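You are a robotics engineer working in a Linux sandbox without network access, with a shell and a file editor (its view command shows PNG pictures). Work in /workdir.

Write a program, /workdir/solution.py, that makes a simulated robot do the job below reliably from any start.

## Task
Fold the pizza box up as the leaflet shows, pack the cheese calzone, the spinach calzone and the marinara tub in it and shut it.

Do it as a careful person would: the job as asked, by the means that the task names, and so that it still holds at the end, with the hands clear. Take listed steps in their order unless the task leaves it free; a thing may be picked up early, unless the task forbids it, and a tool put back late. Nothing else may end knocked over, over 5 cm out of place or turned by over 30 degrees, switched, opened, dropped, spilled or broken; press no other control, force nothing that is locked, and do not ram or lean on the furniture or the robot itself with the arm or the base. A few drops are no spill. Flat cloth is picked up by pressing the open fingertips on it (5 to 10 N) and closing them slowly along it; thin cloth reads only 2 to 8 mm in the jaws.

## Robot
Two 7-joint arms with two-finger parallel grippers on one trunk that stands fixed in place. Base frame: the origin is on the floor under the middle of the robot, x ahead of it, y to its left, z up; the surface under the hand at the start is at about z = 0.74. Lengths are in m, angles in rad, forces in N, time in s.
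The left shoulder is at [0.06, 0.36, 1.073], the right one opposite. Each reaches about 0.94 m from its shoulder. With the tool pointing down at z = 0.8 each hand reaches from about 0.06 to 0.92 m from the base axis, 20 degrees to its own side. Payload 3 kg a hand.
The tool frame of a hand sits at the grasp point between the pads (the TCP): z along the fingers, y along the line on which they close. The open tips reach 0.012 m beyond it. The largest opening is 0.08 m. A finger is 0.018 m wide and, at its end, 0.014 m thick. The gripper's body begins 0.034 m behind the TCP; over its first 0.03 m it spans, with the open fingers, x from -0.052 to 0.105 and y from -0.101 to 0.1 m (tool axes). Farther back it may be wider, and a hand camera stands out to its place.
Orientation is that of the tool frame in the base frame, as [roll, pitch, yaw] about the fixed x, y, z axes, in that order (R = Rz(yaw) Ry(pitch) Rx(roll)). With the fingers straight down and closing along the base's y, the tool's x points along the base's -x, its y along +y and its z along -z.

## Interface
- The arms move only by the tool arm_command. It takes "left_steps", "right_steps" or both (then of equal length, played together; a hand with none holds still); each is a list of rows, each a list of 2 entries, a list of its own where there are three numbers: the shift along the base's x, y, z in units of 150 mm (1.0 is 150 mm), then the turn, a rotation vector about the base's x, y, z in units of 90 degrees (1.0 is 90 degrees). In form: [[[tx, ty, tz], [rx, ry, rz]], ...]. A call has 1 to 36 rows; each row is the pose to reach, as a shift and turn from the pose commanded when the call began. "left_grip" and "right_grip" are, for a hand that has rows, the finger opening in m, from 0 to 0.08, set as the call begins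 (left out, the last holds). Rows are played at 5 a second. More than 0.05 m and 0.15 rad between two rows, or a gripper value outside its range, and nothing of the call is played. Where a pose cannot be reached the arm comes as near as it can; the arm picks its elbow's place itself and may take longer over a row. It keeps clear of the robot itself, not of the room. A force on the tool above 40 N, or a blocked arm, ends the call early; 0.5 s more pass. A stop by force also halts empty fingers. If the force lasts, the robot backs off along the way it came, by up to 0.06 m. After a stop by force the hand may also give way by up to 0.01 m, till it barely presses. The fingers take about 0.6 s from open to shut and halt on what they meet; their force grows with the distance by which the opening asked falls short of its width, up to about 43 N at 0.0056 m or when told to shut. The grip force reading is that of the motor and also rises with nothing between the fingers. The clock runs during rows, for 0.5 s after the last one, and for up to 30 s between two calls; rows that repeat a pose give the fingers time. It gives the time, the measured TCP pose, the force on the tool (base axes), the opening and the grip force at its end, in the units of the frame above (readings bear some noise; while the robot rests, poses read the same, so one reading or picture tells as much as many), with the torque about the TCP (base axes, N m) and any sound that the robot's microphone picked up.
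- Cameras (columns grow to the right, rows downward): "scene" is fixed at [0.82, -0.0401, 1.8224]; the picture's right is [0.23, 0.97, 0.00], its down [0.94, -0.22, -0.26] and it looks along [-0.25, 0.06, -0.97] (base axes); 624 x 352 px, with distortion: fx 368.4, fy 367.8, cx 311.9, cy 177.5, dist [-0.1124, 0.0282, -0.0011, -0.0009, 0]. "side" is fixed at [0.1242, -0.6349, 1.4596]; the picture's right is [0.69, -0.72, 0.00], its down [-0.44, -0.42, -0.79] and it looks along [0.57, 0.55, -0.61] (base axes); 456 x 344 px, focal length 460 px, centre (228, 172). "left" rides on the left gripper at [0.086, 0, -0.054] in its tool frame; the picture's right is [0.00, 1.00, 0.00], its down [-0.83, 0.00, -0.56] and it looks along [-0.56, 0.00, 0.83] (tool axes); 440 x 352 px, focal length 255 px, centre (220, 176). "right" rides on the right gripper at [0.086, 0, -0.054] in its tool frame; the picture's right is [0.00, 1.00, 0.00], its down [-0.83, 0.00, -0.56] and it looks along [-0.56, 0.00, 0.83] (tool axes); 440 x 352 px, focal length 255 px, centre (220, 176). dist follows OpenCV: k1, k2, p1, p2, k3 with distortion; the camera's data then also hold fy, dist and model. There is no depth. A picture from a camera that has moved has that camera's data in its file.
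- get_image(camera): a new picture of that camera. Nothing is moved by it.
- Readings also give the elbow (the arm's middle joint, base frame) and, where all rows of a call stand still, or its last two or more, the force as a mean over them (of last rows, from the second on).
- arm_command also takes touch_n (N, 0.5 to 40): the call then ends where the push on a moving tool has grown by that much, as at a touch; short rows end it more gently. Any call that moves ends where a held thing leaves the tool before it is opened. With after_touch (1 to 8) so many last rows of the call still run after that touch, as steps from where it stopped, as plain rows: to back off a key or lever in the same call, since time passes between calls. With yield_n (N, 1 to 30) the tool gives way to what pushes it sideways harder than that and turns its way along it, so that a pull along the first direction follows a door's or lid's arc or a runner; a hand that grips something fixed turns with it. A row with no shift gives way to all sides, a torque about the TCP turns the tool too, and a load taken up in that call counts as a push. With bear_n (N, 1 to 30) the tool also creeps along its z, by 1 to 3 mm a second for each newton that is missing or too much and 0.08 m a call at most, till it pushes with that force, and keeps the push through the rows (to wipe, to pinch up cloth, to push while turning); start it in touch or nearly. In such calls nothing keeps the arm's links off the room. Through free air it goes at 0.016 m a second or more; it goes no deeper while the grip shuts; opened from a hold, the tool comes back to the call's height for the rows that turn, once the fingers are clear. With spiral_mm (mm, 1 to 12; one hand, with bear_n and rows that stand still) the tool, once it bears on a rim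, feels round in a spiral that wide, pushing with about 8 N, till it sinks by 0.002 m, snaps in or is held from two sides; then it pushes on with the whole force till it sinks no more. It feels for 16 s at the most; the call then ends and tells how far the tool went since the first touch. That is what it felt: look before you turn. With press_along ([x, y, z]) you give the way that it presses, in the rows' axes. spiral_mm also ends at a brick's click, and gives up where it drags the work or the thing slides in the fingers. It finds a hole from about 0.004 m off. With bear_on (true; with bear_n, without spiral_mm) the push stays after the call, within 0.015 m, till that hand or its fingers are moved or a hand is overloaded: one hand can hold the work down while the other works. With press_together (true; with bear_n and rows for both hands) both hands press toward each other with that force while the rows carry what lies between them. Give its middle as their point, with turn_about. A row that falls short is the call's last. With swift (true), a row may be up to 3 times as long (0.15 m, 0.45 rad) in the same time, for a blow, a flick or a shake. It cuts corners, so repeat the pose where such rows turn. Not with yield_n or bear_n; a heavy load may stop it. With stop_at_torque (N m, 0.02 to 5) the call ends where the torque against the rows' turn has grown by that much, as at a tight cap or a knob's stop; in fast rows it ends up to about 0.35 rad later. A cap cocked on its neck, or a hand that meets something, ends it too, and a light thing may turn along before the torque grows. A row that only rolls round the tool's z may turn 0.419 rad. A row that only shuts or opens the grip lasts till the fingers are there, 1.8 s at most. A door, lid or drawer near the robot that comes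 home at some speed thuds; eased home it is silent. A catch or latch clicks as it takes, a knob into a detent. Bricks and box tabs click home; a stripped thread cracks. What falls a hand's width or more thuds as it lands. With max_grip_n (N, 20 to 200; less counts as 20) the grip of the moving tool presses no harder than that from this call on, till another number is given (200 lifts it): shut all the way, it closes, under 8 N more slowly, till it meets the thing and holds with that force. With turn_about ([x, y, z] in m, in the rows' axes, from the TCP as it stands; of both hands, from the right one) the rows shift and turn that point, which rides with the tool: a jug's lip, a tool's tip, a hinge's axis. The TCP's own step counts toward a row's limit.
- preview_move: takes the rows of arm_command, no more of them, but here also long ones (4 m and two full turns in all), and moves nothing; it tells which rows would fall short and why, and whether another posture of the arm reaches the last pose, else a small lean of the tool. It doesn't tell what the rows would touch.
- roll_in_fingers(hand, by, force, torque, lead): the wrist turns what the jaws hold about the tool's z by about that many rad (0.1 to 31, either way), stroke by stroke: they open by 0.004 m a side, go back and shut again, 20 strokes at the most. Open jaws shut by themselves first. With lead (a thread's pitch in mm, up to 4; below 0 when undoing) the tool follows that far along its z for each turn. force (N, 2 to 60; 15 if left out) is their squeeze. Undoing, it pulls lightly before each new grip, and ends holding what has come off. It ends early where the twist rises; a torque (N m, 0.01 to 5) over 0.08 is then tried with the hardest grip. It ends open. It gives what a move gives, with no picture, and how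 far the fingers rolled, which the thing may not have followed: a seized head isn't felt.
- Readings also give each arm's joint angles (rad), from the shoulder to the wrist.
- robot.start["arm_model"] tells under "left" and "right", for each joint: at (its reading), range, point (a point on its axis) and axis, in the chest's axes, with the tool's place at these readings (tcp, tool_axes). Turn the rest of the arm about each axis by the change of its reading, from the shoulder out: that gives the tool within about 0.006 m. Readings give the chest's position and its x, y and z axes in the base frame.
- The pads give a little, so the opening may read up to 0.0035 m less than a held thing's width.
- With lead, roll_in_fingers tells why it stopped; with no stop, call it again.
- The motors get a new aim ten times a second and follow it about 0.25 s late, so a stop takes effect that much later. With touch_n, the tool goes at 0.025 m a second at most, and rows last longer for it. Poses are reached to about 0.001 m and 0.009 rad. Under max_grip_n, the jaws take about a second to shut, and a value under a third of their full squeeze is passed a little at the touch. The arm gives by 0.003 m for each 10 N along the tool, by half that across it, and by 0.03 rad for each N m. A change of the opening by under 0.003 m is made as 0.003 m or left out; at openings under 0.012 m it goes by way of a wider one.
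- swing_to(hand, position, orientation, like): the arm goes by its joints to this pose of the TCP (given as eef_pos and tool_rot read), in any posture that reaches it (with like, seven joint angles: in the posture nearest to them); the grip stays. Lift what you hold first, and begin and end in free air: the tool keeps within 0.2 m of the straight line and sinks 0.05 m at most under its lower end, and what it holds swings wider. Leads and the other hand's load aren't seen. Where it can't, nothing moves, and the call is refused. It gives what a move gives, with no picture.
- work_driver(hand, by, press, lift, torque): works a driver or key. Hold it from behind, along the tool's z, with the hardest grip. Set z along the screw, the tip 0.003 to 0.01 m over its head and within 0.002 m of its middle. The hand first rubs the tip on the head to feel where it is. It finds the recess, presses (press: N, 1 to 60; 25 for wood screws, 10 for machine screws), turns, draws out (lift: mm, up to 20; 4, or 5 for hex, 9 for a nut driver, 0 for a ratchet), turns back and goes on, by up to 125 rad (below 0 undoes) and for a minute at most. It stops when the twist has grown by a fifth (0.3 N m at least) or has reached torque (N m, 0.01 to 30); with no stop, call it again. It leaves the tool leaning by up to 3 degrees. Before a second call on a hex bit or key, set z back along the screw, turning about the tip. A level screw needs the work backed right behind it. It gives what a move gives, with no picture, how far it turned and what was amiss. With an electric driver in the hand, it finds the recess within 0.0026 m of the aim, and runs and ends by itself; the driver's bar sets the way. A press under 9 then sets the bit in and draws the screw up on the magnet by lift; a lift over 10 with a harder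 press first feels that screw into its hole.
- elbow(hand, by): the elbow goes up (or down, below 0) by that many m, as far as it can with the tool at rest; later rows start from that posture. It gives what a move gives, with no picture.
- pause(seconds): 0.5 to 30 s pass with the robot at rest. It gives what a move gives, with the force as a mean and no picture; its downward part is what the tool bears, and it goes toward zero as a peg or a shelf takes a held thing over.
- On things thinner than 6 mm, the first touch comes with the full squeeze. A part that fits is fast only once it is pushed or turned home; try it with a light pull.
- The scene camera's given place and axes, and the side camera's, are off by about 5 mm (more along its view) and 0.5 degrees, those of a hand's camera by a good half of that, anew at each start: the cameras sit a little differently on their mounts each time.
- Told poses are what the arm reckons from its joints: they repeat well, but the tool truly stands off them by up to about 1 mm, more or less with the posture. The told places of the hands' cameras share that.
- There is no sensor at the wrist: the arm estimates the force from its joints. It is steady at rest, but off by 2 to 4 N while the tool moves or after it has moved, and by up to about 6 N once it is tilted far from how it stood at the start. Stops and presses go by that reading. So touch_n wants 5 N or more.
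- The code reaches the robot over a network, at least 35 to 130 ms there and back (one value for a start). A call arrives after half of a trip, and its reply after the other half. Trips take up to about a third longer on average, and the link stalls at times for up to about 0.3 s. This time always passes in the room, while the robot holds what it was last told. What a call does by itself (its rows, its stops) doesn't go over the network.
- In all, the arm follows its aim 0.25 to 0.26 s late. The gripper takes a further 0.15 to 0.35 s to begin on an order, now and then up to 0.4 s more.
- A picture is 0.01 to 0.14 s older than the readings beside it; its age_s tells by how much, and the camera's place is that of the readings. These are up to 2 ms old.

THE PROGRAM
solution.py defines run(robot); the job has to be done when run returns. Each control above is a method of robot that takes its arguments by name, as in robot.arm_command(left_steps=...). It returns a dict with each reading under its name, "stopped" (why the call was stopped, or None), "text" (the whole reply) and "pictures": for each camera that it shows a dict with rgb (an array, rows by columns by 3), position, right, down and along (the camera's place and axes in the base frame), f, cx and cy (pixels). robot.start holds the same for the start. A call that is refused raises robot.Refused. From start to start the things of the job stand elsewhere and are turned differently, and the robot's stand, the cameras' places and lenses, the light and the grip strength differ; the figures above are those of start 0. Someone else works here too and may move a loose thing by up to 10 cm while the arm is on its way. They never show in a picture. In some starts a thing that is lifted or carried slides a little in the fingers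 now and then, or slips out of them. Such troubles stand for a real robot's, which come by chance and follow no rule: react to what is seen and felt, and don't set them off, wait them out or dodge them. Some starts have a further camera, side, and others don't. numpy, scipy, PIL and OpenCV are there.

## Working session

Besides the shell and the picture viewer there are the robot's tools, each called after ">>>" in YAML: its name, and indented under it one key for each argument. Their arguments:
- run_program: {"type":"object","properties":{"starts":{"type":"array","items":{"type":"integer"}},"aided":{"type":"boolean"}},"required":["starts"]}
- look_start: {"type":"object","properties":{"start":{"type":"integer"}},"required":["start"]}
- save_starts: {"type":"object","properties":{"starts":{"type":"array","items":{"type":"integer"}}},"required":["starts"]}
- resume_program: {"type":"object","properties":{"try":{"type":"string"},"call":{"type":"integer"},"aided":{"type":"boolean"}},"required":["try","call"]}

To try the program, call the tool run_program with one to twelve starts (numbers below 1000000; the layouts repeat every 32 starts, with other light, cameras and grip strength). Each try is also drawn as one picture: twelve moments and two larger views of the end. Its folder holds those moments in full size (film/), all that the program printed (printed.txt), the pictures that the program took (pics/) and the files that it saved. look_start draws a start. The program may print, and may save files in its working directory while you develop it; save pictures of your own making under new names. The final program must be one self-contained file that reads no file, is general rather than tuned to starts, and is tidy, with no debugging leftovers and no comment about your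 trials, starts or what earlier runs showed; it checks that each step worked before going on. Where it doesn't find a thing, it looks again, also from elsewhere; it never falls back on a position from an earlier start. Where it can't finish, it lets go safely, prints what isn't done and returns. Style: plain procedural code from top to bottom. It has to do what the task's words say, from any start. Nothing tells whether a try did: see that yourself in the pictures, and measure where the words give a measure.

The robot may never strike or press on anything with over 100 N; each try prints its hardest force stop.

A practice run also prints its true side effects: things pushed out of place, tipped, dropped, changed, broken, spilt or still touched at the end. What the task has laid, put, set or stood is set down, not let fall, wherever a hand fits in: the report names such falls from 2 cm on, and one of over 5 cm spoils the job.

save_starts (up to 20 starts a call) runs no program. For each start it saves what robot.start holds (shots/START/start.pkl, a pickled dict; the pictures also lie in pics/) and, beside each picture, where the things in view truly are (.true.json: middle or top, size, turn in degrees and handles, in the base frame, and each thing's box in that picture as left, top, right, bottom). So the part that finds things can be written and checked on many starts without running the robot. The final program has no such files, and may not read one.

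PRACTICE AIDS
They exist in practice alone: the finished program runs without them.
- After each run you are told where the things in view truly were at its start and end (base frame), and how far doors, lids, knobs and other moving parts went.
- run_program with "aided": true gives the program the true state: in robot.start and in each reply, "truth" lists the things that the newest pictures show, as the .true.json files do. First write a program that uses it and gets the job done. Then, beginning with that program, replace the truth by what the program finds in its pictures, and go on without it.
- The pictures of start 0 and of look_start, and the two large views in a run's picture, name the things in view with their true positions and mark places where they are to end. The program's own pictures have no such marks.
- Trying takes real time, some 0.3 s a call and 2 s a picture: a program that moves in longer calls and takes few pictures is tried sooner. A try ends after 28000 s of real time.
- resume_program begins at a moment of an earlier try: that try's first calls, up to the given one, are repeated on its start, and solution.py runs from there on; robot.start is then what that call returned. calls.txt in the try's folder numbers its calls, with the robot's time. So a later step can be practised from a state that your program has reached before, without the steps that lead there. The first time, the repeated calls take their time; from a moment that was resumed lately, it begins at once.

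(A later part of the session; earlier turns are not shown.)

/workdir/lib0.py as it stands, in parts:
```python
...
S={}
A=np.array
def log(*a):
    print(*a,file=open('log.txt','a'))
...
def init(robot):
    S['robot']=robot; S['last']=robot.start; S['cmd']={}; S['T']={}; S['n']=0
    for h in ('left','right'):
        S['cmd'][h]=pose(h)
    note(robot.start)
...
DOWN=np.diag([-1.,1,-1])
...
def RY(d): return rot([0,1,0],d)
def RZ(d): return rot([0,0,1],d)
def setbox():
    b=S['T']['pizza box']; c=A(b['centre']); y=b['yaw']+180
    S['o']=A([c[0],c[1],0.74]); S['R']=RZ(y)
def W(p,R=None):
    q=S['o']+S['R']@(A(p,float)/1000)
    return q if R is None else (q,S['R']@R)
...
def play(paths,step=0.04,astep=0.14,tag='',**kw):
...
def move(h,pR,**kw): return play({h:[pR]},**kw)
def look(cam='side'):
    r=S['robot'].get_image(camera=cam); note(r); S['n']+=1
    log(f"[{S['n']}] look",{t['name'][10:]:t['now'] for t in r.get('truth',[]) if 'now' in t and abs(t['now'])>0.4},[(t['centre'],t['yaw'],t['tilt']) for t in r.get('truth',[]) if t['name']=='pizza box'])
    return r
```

>>> run_program:
  starts: [27]
  aided: true

```text
start 27: the program ran to its end; ended at 37 s after 32 calls; force stops 0; side effects: none; picture: runs/012_start27/film.png
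truly, at the start (base frame, m): pizza box middle [0.569, -0.17, 0.741], turned -179.0 degrees; cheese calzone middle [0.502, 0.194, 0.753], turned 73.0 degrees; pizza box inside top [0.569, -0.172, 0.743], turned -179.0 degrees; spinach calzone middle [0.688, 0.154, 0.753], turned 103.0 degrees; marinara tub middle [0.771, 0.033, 0.754], turned 139.0 degrees; pizza box right side middle [0.451, -0.172, 0.741], turned to -0.0 degrees (shut 90.0, open 0.0); pizza box right back ear middle [0.452, -0.294, 0.741], turned to 0.0 degrees (shut 90.0, open 0.0); pizza box back wall middle [0.571, -0.293, 0.741], turned to -0.0 degrees (shut 90.0, open 0.0); pizza box right front ear middle [0.45, -0.049, 0.741], turned to -0.0 degrees (shut 90.0, open 0.0); pizza box front wall middle [0.568, -0.047, 0.741], turned to -0.0 degrees (shut 90.0, open 0.0); pizza box left side middle [0.687, -0.169, 0.741], turned to 0.0 degrees (shut 90.0, open 0.0); pizza box left back ear middle [0.689, -0.291, 0.741], turned to 0.0 degrees (shut 90.0, open 0.0); pizza box lid middle [0.572, -0.411, 0.741], turned to 0.0 degrees (shut 90.0, open 0.0); pizza box right lid wing middle [0.464, -0.416, 0.741], turned to 0.0 degrees (shut 90.0, open 0.0); pizza box wall top middle [0.567, -0.017, 0.741], turned to -0.0 degrees (shut 90.0, open 0.0); pizza box inner wall middle [0.567, 0.012, 0.741], turned to -0.0 degrees (shut 90.0, open 0.0)
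truly, at the end (base frame, m): pizza box middle [0.568, -0.169, 0.741], turned -179.0 degrees; cheese calzone middle [0.502, 0.194, 0.753], turned 73.0 degrees; pizza box inside top [0.568, -0.171, 0.743], turned -179.0 degrees; spinach calzone middle [0.688, 0.154, 0.753], turned 103.0 degrees; marinara tub middle [0.771, 0.033, 0.754], turned 139.0 degrees; pizza box right side middle [0.45, -0.172, 0.745], turned to 7.0 degrees (shut 90.0, open 0.0); pizza box right back ear middle [0.453, -0.294, 0.745], turned to 0.1 degrees (shut 90.0, open 0.0); pizza box right front ear middle [0.447, -0.049, 0.745], turned to -0.0 degrees (shut 90.0, open 0.0); pizza box back wall middle [0.571, -0.292, 0.742], turned to 0.0 degrees (shut 90.0, open 0.0); pizza box front wall middle [0.565, -0.046, 0.742], turned to 0.1 degrees (shut 90.0, open 0.0); pizza box wall top middle [0.564, -0.016, 0.742], turned to -0.0 degrees (shut 90.0, open 0.0); pizza box right lid wing middle [0.466, -0.416, 0.742], turned to 0.0 degrees (shut 90.0, open 0.0); pizza box inner wall middle [0.564, 0.013, 0.742], turned to -0.0 degrees (shut 90.0, open 0.0); pizza box left side middle [0.686, -0.167, 0.742], turned to 0.0 degrees (shut 90.0, open 0.0); pizza box lid middle [0.574, -0.41, 0.742], turned to -0.0 degrees (shut 90.0, open 0.0); pizza box left back ear middle [0.689, -0.289, 0.742], turned to 0.0 degrees (shut 90.0, open 0.0)
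truly, parts that move: pizza box right side turns from 90 (shut) to 0 (open) degrees: -0 at the start, -0 to 18.4 on the way, 7 at the end; pizza box right back ear turns from 90 (shut) to 0 (open) degrees: 0 at the start, 0 to 0.1 on the way, 0.1 at the end; pizza box back wall turns from 90 (shut) to 0 (open) degrees: -0 at the start, -0 to 0.1 on the way, 0 at the end; pizza box right front ear turns from 90 (shut) to 0 (open) degrees: -0 at the start, -0 to -0 on the way, -0 at the end; pizza box front wall turns from 90 (shut) to 0 (open) degrees: -0 at the start, -0 to 0.1 on the way, 0.1 at the end; pizza box left side turns from 90 (shut) to 0 (open) degrees: 0 at the start, 0 to 0 on the way, 0 at the end; pizza box left back ear turns from 90 (shut) to 0 (open) degrees: 0 at the start, 0 to 0 on the way, 0 at the end; pizza box lid turns from 90 (shut) to 0 (open) degrees: 0 at the start, -0.1 to 0 on the way, -0 at the end
```

```bash
cd /workdir && d=$(ls -d runs/* | tail -1); cat $d/log.txt | cut -c1-225
```

```text
[1]  R(-118.7 -19.9 108.9) F(-1.0 0.1 -0.7) op72.0/0.1 T(-0.4 -0.2 0.7)  
[2]  R(-117.9 -20.2 18.8) F(-1.3 -1.2 -1.0) op72.0/0.1 T(0.4 -0.2 1.1)  
[3]  R(-118.1 -20.5 10.5) F(-0.0 -0.6 -0.9) op72.0/0.3 T(0.4 0.6 -1.4) stopped in row 1 (right hand): touch 
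dz 1.5610440071563332
[4]  R(-119.1 -21.1 9.9) F(-2.7 -4.6 12.7) op71.8/0.2 T(-0.6 -3.6 -0.6)  
[5]  R(-116.1 -20.5 10.3) F(-6.5 -2.4 13.9) op63.0/0.0 T(-1.4 -4.8 -1.1)  
[6]  R(-114.7 -20.6 10.3) F(-6.9 -1.8 12.8) op62.2/6.4 T(0.1 -5.7 -0.6)  
[7] look {} [([0.569, -0.17, 0.741], -179.0, 0)]
[8]  R(-113.1 -20.1 14.4) F(-3.2 0.7 8.5) op61.9/4.9 T(-0.5 -5.3 -0.6)  
[9] look {'right side': 8.7} [([0.569, -0.169, 0.741], -179.0, 0)]
[10]  R(-110.4 -20.4 19.1) F(-1.6 0.1 5.9) op61.1/3.9 T(-2.5 -6.4 -1.7)  
[11] look {'right side': 18.4} [([0.57, -0.169, 0.741], -179.0, 0)]
[12]  R(-107.3 -20.4 25.0) F(-0.8 0.0 8.0) op59.8/0.1 T(-1.4 -3.9 -2.9)  
[13]  R(-105.9 -20.3 24.7) F(-2.3 0.3 8.7) op56.3/0.0 T(-0.6 -2.6 -1.2)  
[14] look {'right side': 7.0} [([0.569, -0.169, 0.741], -179.0, 0)]
[15]  R(-102.9 -20.1 29.8) F(-3.5 -1.1 10.3) op58.0/0.0 T(-2.1 -2.3 -1.6)  
[16]  R(-101.5 -20.1 29.2) F(-4.0 0.7 11.5) op54.0/0.1 T(-1.3 -4.4 -0.7)  
[17] look {'right side': 7.0} [([0.569, -0.169, 0.741], -179.0, 0)]
[18]  R(-98.4 -20.0 32.4) F(-1.7 2.5 10.7) op54.0/0.1 T(-1.3 -2.0 -0.5)  
[19]  R(-97.0 -20.2 31.4) F(-2.9 0.9 11.4) op49.6/0.1 T(-0.6 -2.6 0.5)  
[20] look {'right side': 7.0} [([0.568, -0.169, 0.741], -179.0, 0)]
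[21]  R(-95.2 -20.0 30.3) F(-4.3 1.1 12.0) op44.9/0.1 T(-1.8 -1.9 0.0)  
[22] look {'right side': 7.0} [([0.568, -0.169, 0.741], -179.0, 0)]
[23]  R(-92.8 -20.4 29.4) F(-4.9 0.1 12.2) op40.3/0.0 T(-2.2 -1.5 0.4)  
[24] look {'right side': 7.0} [([0.569, -0.169, 0.741], -179.0, 0)]
[25]  R(-90.3 -20.4 27.6) F(-3.8 0.8 11.5) op35.1/0.0 T(-2.1 -1.8 0.9)  
[26] look {'right side': 7.0} [([0.569, -0.169, 0.741], -179.0, 0)]
[27]  R(-107.8 -20.6 49.2) F(0.9 -0.1 -2.5) op78.5/0.0 T(1.1 1.9 -1.5)  
[28] look {'right side': 7.0} [([0.568, -0.169, 0.741], -179.0, 0)]
[29]  R(-120.9 -20.3 95.1) F(-0.1 0.3 -1.9) op78.5/0.1 T(0.2 0.3 -0.7)  
[30] look {'right side': 7.0} [([0.568, -0.169, 0.741], -179.0, 0)]
[31] look {'right side': 7.0} [([0.568, -0.169, 0.741], -179.0, 0)]
```

```bash
cd /workdir && cat lib0.py > solution.py; cat >> solution.py <<'E'
def run(robot):
    init(robot); setbox()
    R0=RZ(90)@DOWN
    s=1
    def P(beta,w,dz=0,d=10,Y=-20):
        R=RY(-s*beta)
        return W(A([s*(91.5-d)+dz*0.2*(dz<0),Y+dz*0.1*(dz<0),3+dz])+R@A([s*(w/2+13),0,12]),R@R0)
    for N,b0,sq in [(5.5,-2,3.1),(7,-2,3.1),(7,-2.5,4.5),(7,-2,3.1),(7,-2,3.1)]:
        setbox(); a=S['T']['pizza box left side']['now'] if 'pizza box left side' in S['T'] else 0
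        b=b0 if a<3 else -1
        log('--- try',N,b0,sq,a)
        move('right',P(b,62,40),right_grip=0.062)
        move('right',P(b,62,6))
        move('right',P(b,62,-10),touch_n=5)
        play({'right':[P(b,48.5,-1.2)]*3},right_grip=0.0485)
        play({'right':[P(b,48.5,-N)]*2})
        w=48.5-sq
        play({'right':[P(b,w,-N)]*2},right_grip=w/1000)
        play({'right':[P(x,w,-N) for x in (b+8,b+16,b+24)]},astep=0.15)
        look('right')
        play({'right':[P(b+24,62,10),P(10,62,50)]},right_grip=0.062)
        look('right')
        if S['T']['pizza box left side']['now']>15: break
E
```

```text
(no output)
```

>>> run_program:
  starts: [27]
  aided: true

```text
start 27: the program ran to its end; ended at 47 s after 50 calls; force stops 1, the hardest at 40 N; side effects: none; picture: runs/013_start27/film.png
truly, at the start (base frame, m): pizza box middle [0.569, -0.17, 0.741], turned -179.0 degrees; cheese calzone middle [0.502, 0.194, 0.753], turned 73.0 degrees; pizza box inside top [0.569, -0.172, 0.743], turned -179.0 degrees; spinach calzone middle [0.688, 0.154, 0.753], turned 103.0 degrees; marinara tub middle [0.771, 0.033, 0.754], turned 139.0 degrees; pizza box right side middle [0.451, -0.172, 0.741], turned to -0.0 degrees (shut 90.0, open 0.0); pizza box right back ear middle [0.452, -0.294, 0.741], turned to 0.0 degrees (shut 90.0, open 0.0); pizza box back wall middle [0.571, -0.293, 0.741], turned to -0.0 degrees (shut 90.0, open 0.0); pizza box right front ear middle [0.45, -0.049, 0.741], turned to -0.0 degrees (shut 90.0, open 0.0); pizza box front wall middle [0.568, -0.047, 0.741], turned to -0.0 degrees (shut 90.0, open 0.0); pizza box left side middle [0.687, -0.169, 0.741], turned to 0.0 degrees (shut 90.0, open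 0.0); pizza box left back ear middle [0.689, -0.291, 0.741], turned to 0.0 degrees (shut 90.0, open 0.0); pizza box lid middle [0.572, -0.411, 0.741], turned to 0.0 degrees (shut 90.0, open 0.0); pizza box right lid wing middle [0.464, -0.416, 0.741], turned to 0.0 degrees (shut 90.0, open 0.0); pizza box wall top middle [0.567, -0.017, 0.741], turned to -0.0 degrees (shut 90.0, open 0.0); pizza box inner wall middle [0.567, 0.012, 0.741], turned to -0.0 degrees (shut 90.0, open 0.0)
truly, at the end (base frame, m): pizza box middle [0.555, -0.171, 0.741], turned -178.0 degrees; cheese calzone middle [0.502, 0.194, 0.753], turned 73.0 degrees; pizza box inside top [0.555, -0.173, 0.743], turned -178.0 degrees; spinach calzone middle [0.688, 0.154, 0.753], turned 103.0 degrees; marinara tub middle [0.771, 0.033, 0.754], turned 139.0 degrees; pizza box left side middle [0.673, -0.168, 0.742], turned to 0.1 degrees (shut 90.0, open 0.0); pizza box left back ear middle [0.676, -0.291, 0.742], turned to 0.3 degrees (shut 90.0, open 0.0); pizza box left front ear middle [0.67, -0.046, 0.742], turned to 0.3 degrees (shut 90.0, open 0.0); pizza box back wall middle [0.558, -0.295, 0.741], turned to -0.0 degrees (shut 90.0, open 0.0); pizza box front wall middle [0.552, -0.048, 0.742], turned to 0.1 degrees (shut 90.0, open 0.0); pizza box wall top middle [0.551, -0.018, 0.742], turned to -0.0 degrees (shut 90.0, open 0.0); pizza box left lid wing middle [0.67, -0.413, 0.742], turned to 0.0 degrees (shut 90.0, open 0.0); pizza box inner wall middle [0.55, 0.011, 0.742], turned to -0.0 degrees (shut 90.0, open 0.0); pizza box right side middle [0.437, -0.175, 0.742], turned to 0.0 degrees (shut 90.0, open 0.0); pizza box lid middle [0.562, -0.413, 0.741], turned to -0.0 degrees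 (shut 90.0, open 0.0); pizza box right back ear middle [0.44, -0.297, 0.742], turned to 0.0 degrees (shut 90.0, open 0.0)
truly, parts that move: pizza box right side turns from 90 (shut) to 0 (open) degrees: -0 at the start, -0 to -0 on the way, 0 at the end; pizza box right back ear turns from 90 (shut) to 0 (open) degrees: 0 at the start, 0 to 0 on the way, 0 at the end; pizza box back wall turns from 90 (shut) to 0 (open) degrees: -0 at the start, -0 to 0.2 on the way, -0 at the end; pizza box right front ear turns from 90 (shut) to 0 (open) degrees: -0 at the start, -0 to -0 on the way, -0 at the end; pizza box front wall turns from 90 (shut) to 0 (open) degrees: -0 at the start, -0 to 0.2 on the way, 0.1 at the end; pizza box left side turns from 90 (shut) to 0 (open) degrees: 0 at the start, 0 to 1.2 on the way, 0.1 at the end; pizza box left back ear turns from 90 (shut) to 0 (open) degrees: 0 at the start, 0 to 0.3 on the way, 0.3 at the end; pizza box lid turns from 90 (shut) to 0 (open) degrees: 0 at the start, -0.2 to 0 on the way, -0 at the end
```

```bash
cd /workdir && d=$(ls -d runs/* | tail -1); cat $d/log.txt | cut -c1-125
```

```text
--- try 5.5 -2 3.1 0.0
[1]  R(125.6 -20.2 53.5) F(-1.8 0.2 -1.2) op61.9/0.1 T(-1.6 -0.5 -0.8)  
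[2]  R(126.5 -20.1 19.4) F(-0.9 -0.8 -0.3) op61.9/0.1 T(1.0 -1.6 -0.3)  
[3]  R(125.1 -20.7 13.8) F(-0.0 -1.0 0.6) op61.9/0.0 T(1.2 0.3 0.6) stopped in row 1 (right hand): touch 
[4]  R(119.5 -20.3 14.1) F(1.7 -1.0 1.9) op48.1/0.5 T(2.2 1.6 -0.4)  
[5]  R(119.6 -20.3 13.8) F(1.4 -1.6 9.8) op48.1/0.6 T(2.0 3.8 -0.5)  
[6]  R(119.4 -20.3 13.8) F(4.5 -1.1 9.3) op47.7/8.3 T(0.7 3.9 -0.2)  
[7]  R(109.8 -20.1 26.8) F(0.6 -2.7 6.3) op44.3/0.0 T(0.5 0.4 -1.0)  
[8] look {} [([0.567, -0.17, 0.741], -179.0, 0)]
[9]  R(123.0 -19.5 72.7) F(-0.9 -0.2 -1.0) op62.4/0.0 T(1.0 0.5 0.3)  
[10] look {} [([0.567, -0.17, 0.741], -179.0, 0)]
--- try 7 -2 3.1 0.1
[11]  R(125.7 -20.0 53.8) F(-0.7 0.1 -0.4) op62.4/0.2 T(0.0 0.4 -0.5)  
[12]  R(125.7 -19.8 20.1) F(-1.0 -0.1 -1.2) op62.4/0.1 T(-0.4 -1.3 -0.8)  
[13]  R(125.6 -20.2 13.9) F(-0.8 0.0 -0.1) op62.4/0.0 T(-0.8 -0.1 0.3) stopped in row 1 (right hand): touch 
[14]  R(118.3 -20.0 14.0) F(-0.7 -0.5 1.7) op48.5/0.6 T(2.2 0.8 -0.9)  
[15]  R(118.4 -20.1 13.7) F(-0.6 -1.5 11.7) op48.5/0.8 T(1.9 3.5 -0.6)  
[16]  R(118.1 -20.1 13.6) F(2.0 -0.6 11.3) op47.9/7.5 T(0.8 3.0 -0.4)  
[17]  R(109.9 -20.4 26.6) F(2.2 0.3 8.9) op44.7/0.0 T(-1.0 4.7 -1.9)  
[18] look {} [([0.566, -0.171, 0.741], -179.0, 0)]
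[19]  R(122.6 -20.0 72.4) F(-2.2 0.1 -1.0) op61.7/0.0 T(-1.4 -2.3 -0.5)  
[20] look {} [([0.565, -0.171, 0.741], -179.0, 0)]
--- try 7 -2.5 4.5 0.0
[21]  R(125.8 -20.1 53.0) F(-1.5 0.5 -0.6) op61.7/0.1 T(0.1 -0.3 1.6)  
[22]  R(126.2 -19.2 19.6) F(-0.7 -0.4 -2.0) op61.7/0.1 T(-0.6 -1.0 -0.8)  
[23]  R(124.7 -19.8 13.8) F(0.8 -0.8 -0.5) op61.7/0.0 T(0.8 -0.1 -0.5) stopped in row 1 (right hand): touch 
[24]  R(120.0 -20.2 13.8) F(1.0 1.0 2.1) op48.7/0.3 T(-0.5 1.0 -0.3)  
[25]  R(120.0 -20.2 13.7) F(0.1 0.3 11.2) op48.7/0.0 T(-0.7 1.7 -0.4)  
[26]  R(119.3 -20.5 13.4) F(4.5 -0.1 10.1) op45.1/4.7 T(-0.4 3.1 -0.1)  
[27]  R(109.9 -20.6 26.1) F(1.3 -0.2 9.8) op42.8/0.0 T(1.0 2.8 -0.9)  
[28] look {'left side': 1.2} [([0.562, -0.171, 0.741], -179.0, 0)]
[29]  R(122.9 -19.9 73.1) F(-0.6 0.6 -2.1) op61.9/0.0 T(-0.7 -0.4 -0.4)  
[30] look {'left side': 1.2} [([0.562, -0.171, 0.741], -179.0, 0)]
--- try 7 -2 3.1 1.2
[31]  R(126.3 -19.9 53.3) F(-0.4 0.1 0.0) op61.9/0.1 T(0.1 0.2 0.2)  
[32]  R(126.0 -19.6 19.5) F(-0.9 -0.2 -0.7) op61.9/0.0 T(-1.0 -2.4 -0.5)  
[33]  R(125.3 -20.6 13.7) F(-1.0 0.6 -0.5) op61.9/0.1 T(-1.7 0.6 0.0) stopped in row 1 (right hand): touch 
[34]  R(119.5 -20.5 14.0) F(0.5 1.7 0.7) op49.1/0.2 T(0.1 2.8 -1.1)  
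[35]  R(119.6 -20.5 13.6) F(-0.5 0.7 11.2) op49.1/0.6 T(0.5 5.1 -0.6)  
[36]  R(119.6 -20.4 13.7) F(3.1 1.1 10.0) op48.3/9.3 T(0.3 3.8 -1.2)  
[37]  R(114.5 -20.6 22.0) F(-0.9 -0.5 0.1) op45.4/0.0 T(-0.3 1.2 -0.4) stopped in row 3 (right hand): the force on the tool p
[38] look {} [([0.56, -0.172, 0.741], -179.0, 0)]
[39]  R(123.4 -21.0 72.2) F(0.7 -0.3 -1.8) op62.4/0.1 T(-1.4 1.1 -0.1)  
[40] look {} [([0.556, -0.172, 0.741], -179.0, 0)]
--- try 7 -2 3.1 0.1
[41]  R(126.2 -19.3 53.1) F(-0.6 -0.7 -1.8) op62.4/0.0 T(1.0 -0.7 -0.7)  
[42]  R(126.3 -20.1 19.1) F(-0.9 -0.3 -1.3) op62.4/0.0 T(0.9 -0.8 0.1)  
[43]  R(125.7 -20.8 13.8) F(-1.1 0.0 0.9) op62.2/0.0 T(-1.8 0.2 1.1) stopped in row 1 (right hand): touch 
[44]  R(119.0 -19.1 13.8) F(0.7 -0.4 2.7) op48.3/0.0 T(0.8 1.1 -0.7)  
[45]  R(119.1 -19.1 13.5) F(-0.2 1.4 12.4) op48.3/0.6 T(1.0 4.6 -1.2)  
[46]  R(118.8 -19.4 13.5) F(2.5 -0.2 12.3) op47.9/7.6 T(0.4 4.0 0.4)  
[47]  R(109.8 -19.4 26.4) F(0.9 -0.5 9.6) op44.7/0.0 T(1.3 1.7 -1.0)  
[48] look {} [([0.554, -0.171, 0.741], -178.0, 0)]
[49]  R(122.3 -18.6 72.7) F(-0.9 -0.5 -1.5) op61.5/0.1 T(-0.6 -0.9 -0.2)  
[50] look {} [([0.555, -0.171, 0.741], -178.0, 0)]
```

```bash
cd /workdir
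cat lib0.py > solution.py; cat >> solution.py <<'E'
def run(robot):
    init(robot); setbox()
    R0=RZ(90)@DOWN; s=-1; Y=-20; d=34; L=52
    def P(beta,w,dz=0):
        R=RY(-s*beta)
        return W(A([s*(91.5-d)+dz*0.2*(dz<0),Y+dz*0.1*(dz<0),3+dz])+R@A([s*(w/2+13),0,12]),R@R0)
    def geo(a,ov):
        t=np.radians(a); E=A([d+L*np.cos(t)+1.5*np.sin(t),L*np.sin(t)-1.5*np.cos(t)-1.1]); n=np.linalg.norm(E)
        b=np.arctan2(E[1],E[0])-np.arcsin(ov/n)
        return np.degrees(b), np.sqrt(n*n-ov*ov)-13
    b,w=geo(0,12)
    move('right',P(b,80,100),right_grip=0.08)
    move('right',P(b,80,10))
    move('right',P(b,80,-10),touch_n=6)
    N=-5
    play({'right':[P(b,80,N)]*2},step=0.003)
    w-=3.5
    play({'right':[P(b,w,N)]*3},right_grip=w/1000)
    for a in (15,28,40,52):
        b,w1=geo(a,12); w1-=3.5
        kw={}
        if w-w1>2.5: w=min(w1,w-3.05); kw=dict(right_grip=w/1000)
        play({'right':[P(b,w,N)]},astep=0.1,tag=f'a{a} b{b:.0f} w{w:.1f}',**kw)
        look('right')
    play({'right':[P(b,80,10)]*2},right_grip=0.08)
    move('right',P(0,80,60))
    look('right')
    def Q(a,r,back=0):
        R=RY(s*(90-a))
        return W(A([s*91.5,Y,1.5])+R@A([0,0,r]),R@R0)
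    move('right',Q(62,90)); move('right',Q(62,44))
    play({'right':[Q(62,44)]*4},right_grip=0.0,max_grip_n=25)
    look('right')
    for a in (90,105):
        play({'right':[Q(x,44) for x in np.linspace(a-15,a,3)]},tag=f'a{a}'); look('right')
        play({'right':[Q(a,44)]*3},right_grip=0.05); look('right')
        robot.pause(seconds=5); look('right')
        play({'right':[Q(a,44)]*4},right_grip=0.0)
    play({'right':[Q(x,44) for x in np.linspace(105,120,3)]},tag=f'a120'); look('right')
    play({'right':[Q(120,44)]*3},right_grip=0.05); look('right')
    move('right',Q(105,100)); look('right'); look('side')
E
```

```text
(no output)
```

>>> run_program:
  starts: [27]
  aided: true

```text
start 27: the program ran to its end; ended at 49 s after 41 calls; force stops 1, the hardest at 40 N; side effects: none; picture: runs/014_start27/film.png
truly, at the start (base frame, m): pizza box middle [0.569, -0.17, 0.741], turned -179.0 degrees; cheese calzone middle [0.502, 0.194, 0.753], turned 73.0 degrees; pizza box inside top [0.569, -0.172, 0.743], turned -179.0 degrees; spinach calzone middle [0.688, 0.154, 0.753], turned 103.0 degrees; marinara tub middle [0.771, 0.033, 0.754], turned 139.0 degrees; pizza box right side middle [0.451, -0.172, 0.741], turned to -0.0 degrees (shut 90.0, open 0.0); pizza box right back ear middle [0.452, -0.294, 0.741], turned to 0.0 degrees (shut 90.0, open 0.0); pizza box back wall middle [0.571, -0.293, 0.741], turned to -0.0 degrees (shut 90.0, open 0.0); pizza box right front ear middle [0.45, -0.049, 0.741], turned to -0.0 degrees (shut 90.0, open 0.0); pizza box front wall middle [0.568, -0.047, 0.741], turned to -0.0 degrees (shut 90.0, open 0.0); pizza box left side middle [0.687, -0.169, 0.741], turned to 0.0 degrees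 (shut 90.0, open 0.0); pizza box left back ear middle [0.689, -0.291, 0.741], turned to 0.0 degrees (shut 90.0, open 0.0); pizza box lid middle [0.572, -0.411, 0.741], turned to 0.0 degrees (shut 90.0, open 0.0); pizza box right lid wing middle [0.464, -0.416, 0.741], turned to 0.0 degrees (shut 90.0, open 0.0); pizza box wall top middle [0.567, -0.017, 0.741], turned to -0.0 degrees (shut 90.0, open 0.0); pizza box inner wall middle [0.567, 0.012, 0.741], turned to -0.0 degrees (shut 90.0, open 0.0)
truly, at the end (base frame, m): pizza box middle [0.579, -0.169, 0.741], turned -179.0 degrees; cheese calzone middle [0.502, 0.194, 0.753], turned 73.0 degrees; pizza box inside top [0.579, -0.171, 0.743], turned -179.0 degrees; spinach calzone middle [0.688, 0.154, 0.753], turned 103.0 degrees; marinara tub middle [0.771, 0.033, 0.754], turned 139.0 degrees; pizza box right side middle [0.461, -0.171, 0.744], turned to 4.8 degrees (shut 90.0, open 0.0); pizza box right back ear middle [0.463, -0.294, 0.744], turned to 0.1 degrees (shut 90.0, open 0.0); pizza box back wall middle [0.581, -0.293, 0.741], turned to -0.0 degrees (shut 90.0, open 0.0); pizza box right front ear middle [0.459, -0.049, 0.744], turned to 0.3 degrees (shut 90.0, open 0.0); pizza box front wall middle [0.576, -0.046, 0.742], turned to 0.1 degrees (shut 90.0, open 0.0); pizza box wall top middle [0.576, -0.016, 0.742], turned to -0.0 degrees (shut 90.0, open 0.0); pizza box left side middle [0.697, -0.167, 0.742], turned to 0.3 degrees (shut 90.0, open 0.0); pizza box inner wall middle [0.575, 0.013, 0.742], turned to -0.0 degrees (shut 90.0, open 0.0); pizza box left back ear middle [0.699, -0.29, 0.742], turned to 0.2 degrees (shut 90.0, open 0.0); pizza box right lid wing middle [0.475, -0.416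, 0.742], turned to 0.0 degrees (shut 90.0, open 0.0); pizza box lid middle [0.583, -0.411, 0.741], turned to 0.0 degrees (shut 90.0, open 0.0)
truly, parts that move: pizza box right side turns from 90 (shut) to 0 (open) degrees: -0 at the start, -0 to 20.8 on the way, 4.8 at the end; pizza box right back ear turns from 90 (shut) to 0 (open) degrees: 0 at the start, 0 to 0.1 on the way, 0.1 at the end; pizza box back wall turns from 90 (shut) to 0 (open) degrees: -0 at the start, -0 to 0.1 on the way, -0 at the end; pizza box right front ear turns from 90 (shut) to 0 (open) degrees: -0 at the start, -0 to 0.3 on the way, 0.3 at the end; pizza box front wall turns from 90 (shut) to 0 (open) degrees: -0 at the start, -0 to 0.1 on the way, 0.1 at the end; pizza box left side turns from 90 (shut) to 0 (open) degrees: 0 at the start, 0 to 0.3 on the way, 0.3 at the end; pizza box left back ear turns from 90 (shut) to 0 (open) degrees: 0 at the start, 0 to 0.2 on the way, 0.2 at the end; pizza box lid turns from 90 (shut) to 0 (open) degrees: 0 at the start, -0.1 to 0 on the way, 0 at the end
```

```bash
cd /workdir && d=$(ls -d runs/* | tail -1); cat $d/log.txt | cut -c1-125
```

```text
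[1]  R(-112.3 -19.5 105.9) F(-1.1 -0.2 -0.6) op80.0/0.1 T(0.8 -2.1 2.2)  
[2]  R(-111.5 -20.8 15.5) F(-1.1 -1.0 -0.8) op80.0/0.1 T(-0.1 -0.1 1.1)  
[3]  R(-112.5 -20.5 8.1) F(0.1 -0.7 -0.7) op80.0/0.1 T(0.6 0.6 -0.5) stopped in row 1 (right hand): touch 
[4]  R(-112.2 -20.8 7.2) F(-2.4 -2.8 11.6) op79.8/0.1 T(-0.6 -3.4 -0.1)  
[5]  R(-107.0 -19.9 7.9) F(-4.9 -1.7 11.3) op72.0/9.0 T(-0.5 -4.4 -1.2)  
[6] a15 b-1 w68.7 R(-104.7 -20.0 13.5) F(-1.7 -0.5 5.6) op71.4/6.6 T(-1.0 -6.7 1.0)  
[7] look {'right side': 12.4} [([0.572, -0.169, 0.741], -179.0, 0)]
[8] a28 b7 w65.6 R(-101.9 -19.9 19.0) F(-2.8 -0.8 5.3) op66.6/3.4 T(2.2 -5.2 0.0)  
[9] look {'right side': 20.7} [([0.575, -0.169, 0.741], -179.0, 0)]
[10] a40 b14 w65.6 R(-99.3 -20.4 26.0) F(-0.9 0.3 1.0) op75.8/0.0 T(-1.9 0.1 -1.4) stopped in row 2 (right hand): the force o
[11] look {'right side': 4.8} [([0.58, -0.169, 0.741], -179.0, 0)]
[12] a52 b21 w60.2 R(-94.2 -19.7 28.3) F(-6.6 -1.3 11.9) op58.6/0.2 T(-1.6 -2.9 -2.2)  
[13] look {'right side': 4.8} [([0.579, -0.169, 0.741], -179.0, 0)]
[14]  R(-102.4 -20.0 42.3) F(0.5 -0.2 -2.2) op79.6/0.1 T(1.9 1.7 -1.9)  
[15]  R(-110.0 -20.0 74.3) F(-1.0 -0.5 -0.8) op79.6/0.0 T(-0.0 -0.8 -1.6)  
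[16] look {'right side': 4.8} [([0.579, -0.169, 0.741], -179.0, 0)]
[17]  R(-133.3 -20.5 80.0) F(-0.9 -0.2 -1.2) op79.6/0.0 T(-0.3 -1.9 0.3)  
[18]  R(-112.5 -19.7 38.9) F(-0.4 0.9 0.0) op79.6/0.2 T(-1.0 0.3 0.5)  
[19]  R(-112.0 -19.0 38.8) F(-0.2 0.6 -0.5) op0.0/25.3 T(-2.1 -0.1 1.8)  
[20] look {'right side': 4.8} [([0.579, -0.169, 0.741], -179.0, 0)]
[21] a90 R(-91.6 -19.8 44.8) F(-1.5 0.5 -1.5) op0.0/25.4 T(-2.4 0.5 -0.5)  
[22] look {'right side': 4.8} [([0.579, -0.169, 0.741], -179.0, 0)]
[23]  R(-91.5 -19.7 44.4) F(-0.4 -0.1 -1.0) op49.6/0.1 T(-0.1 -0.3 0.2)  
[24] look {'right side': 4.8} [([0.579, -0.169, 0.741], -179.0, 0)]
[25] look {'right side': 4.8} [([0.579, -0.169, 0.741], -179.0, 0)]
[26]  R(-91.5 -19.7 44.4) F(-0.5 -0.2 -1.1) op0.0/11.1 T(-0.0 -0.3 0.1)  
[27] a105 R(-79.9 -19.2 43.0) F(-1.1 0.4 -1.1) op0.0/11.2 T(-0.8 0.4 0.4)  
[28] look {'right side': 4.8} [([0.579, -0.169, 0.741], -179.0, 0)]
[29]  R(-79.5 -19.2 42.8) F(-1.0 0.3 -0.9) op50.4/0.0 T(-0.4 2.0 -0.9)  
[30] look {'right side': 4.8} [([0.579, -0.169, 0.741], -179.0, 0)]
[31] look {'right side': 4.8} [([0.579, -0.169, 0.741], -179.0, 0)]
[32]  R(-79.5 -19.2 42.8) F(-1.0 0.2 -0.9) op0.0/24.5 T(-0.4 1.9 -0.9)  
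[33] a120 R(-69.1 -19.6 38.7) F(-1.1 -0.5 -1.0) op0.0/24.6 T(-0.3 -1.8 -1.6)  
[34] look {'right side': 4.8} [([0.579, -0.169, 0.741], -179.0, 0)]
[35]  R(-68.9 -19.7 38.4) F(-1.0 -0.5 -0.9) op49.8/0.0 T(-0.3 -0.6 -1.9)  
[36] look {'right side': 4.8} [([0.579, -0.169, 0.741], -179.0, 0)]
[37]  R(-65.4 -20.6 97.4) F(-0.4 0.6 -1.0) op49.8/0.1 T(-0.2 3.2 -0.9)  
[38] look {'right side': 4.8} [([0.579, -0.169, 0.741], -179.0, 0)]
[39] look {'right side': 4.8} [([0.579, -0.169, 0.741], -179.0, 0)]
```

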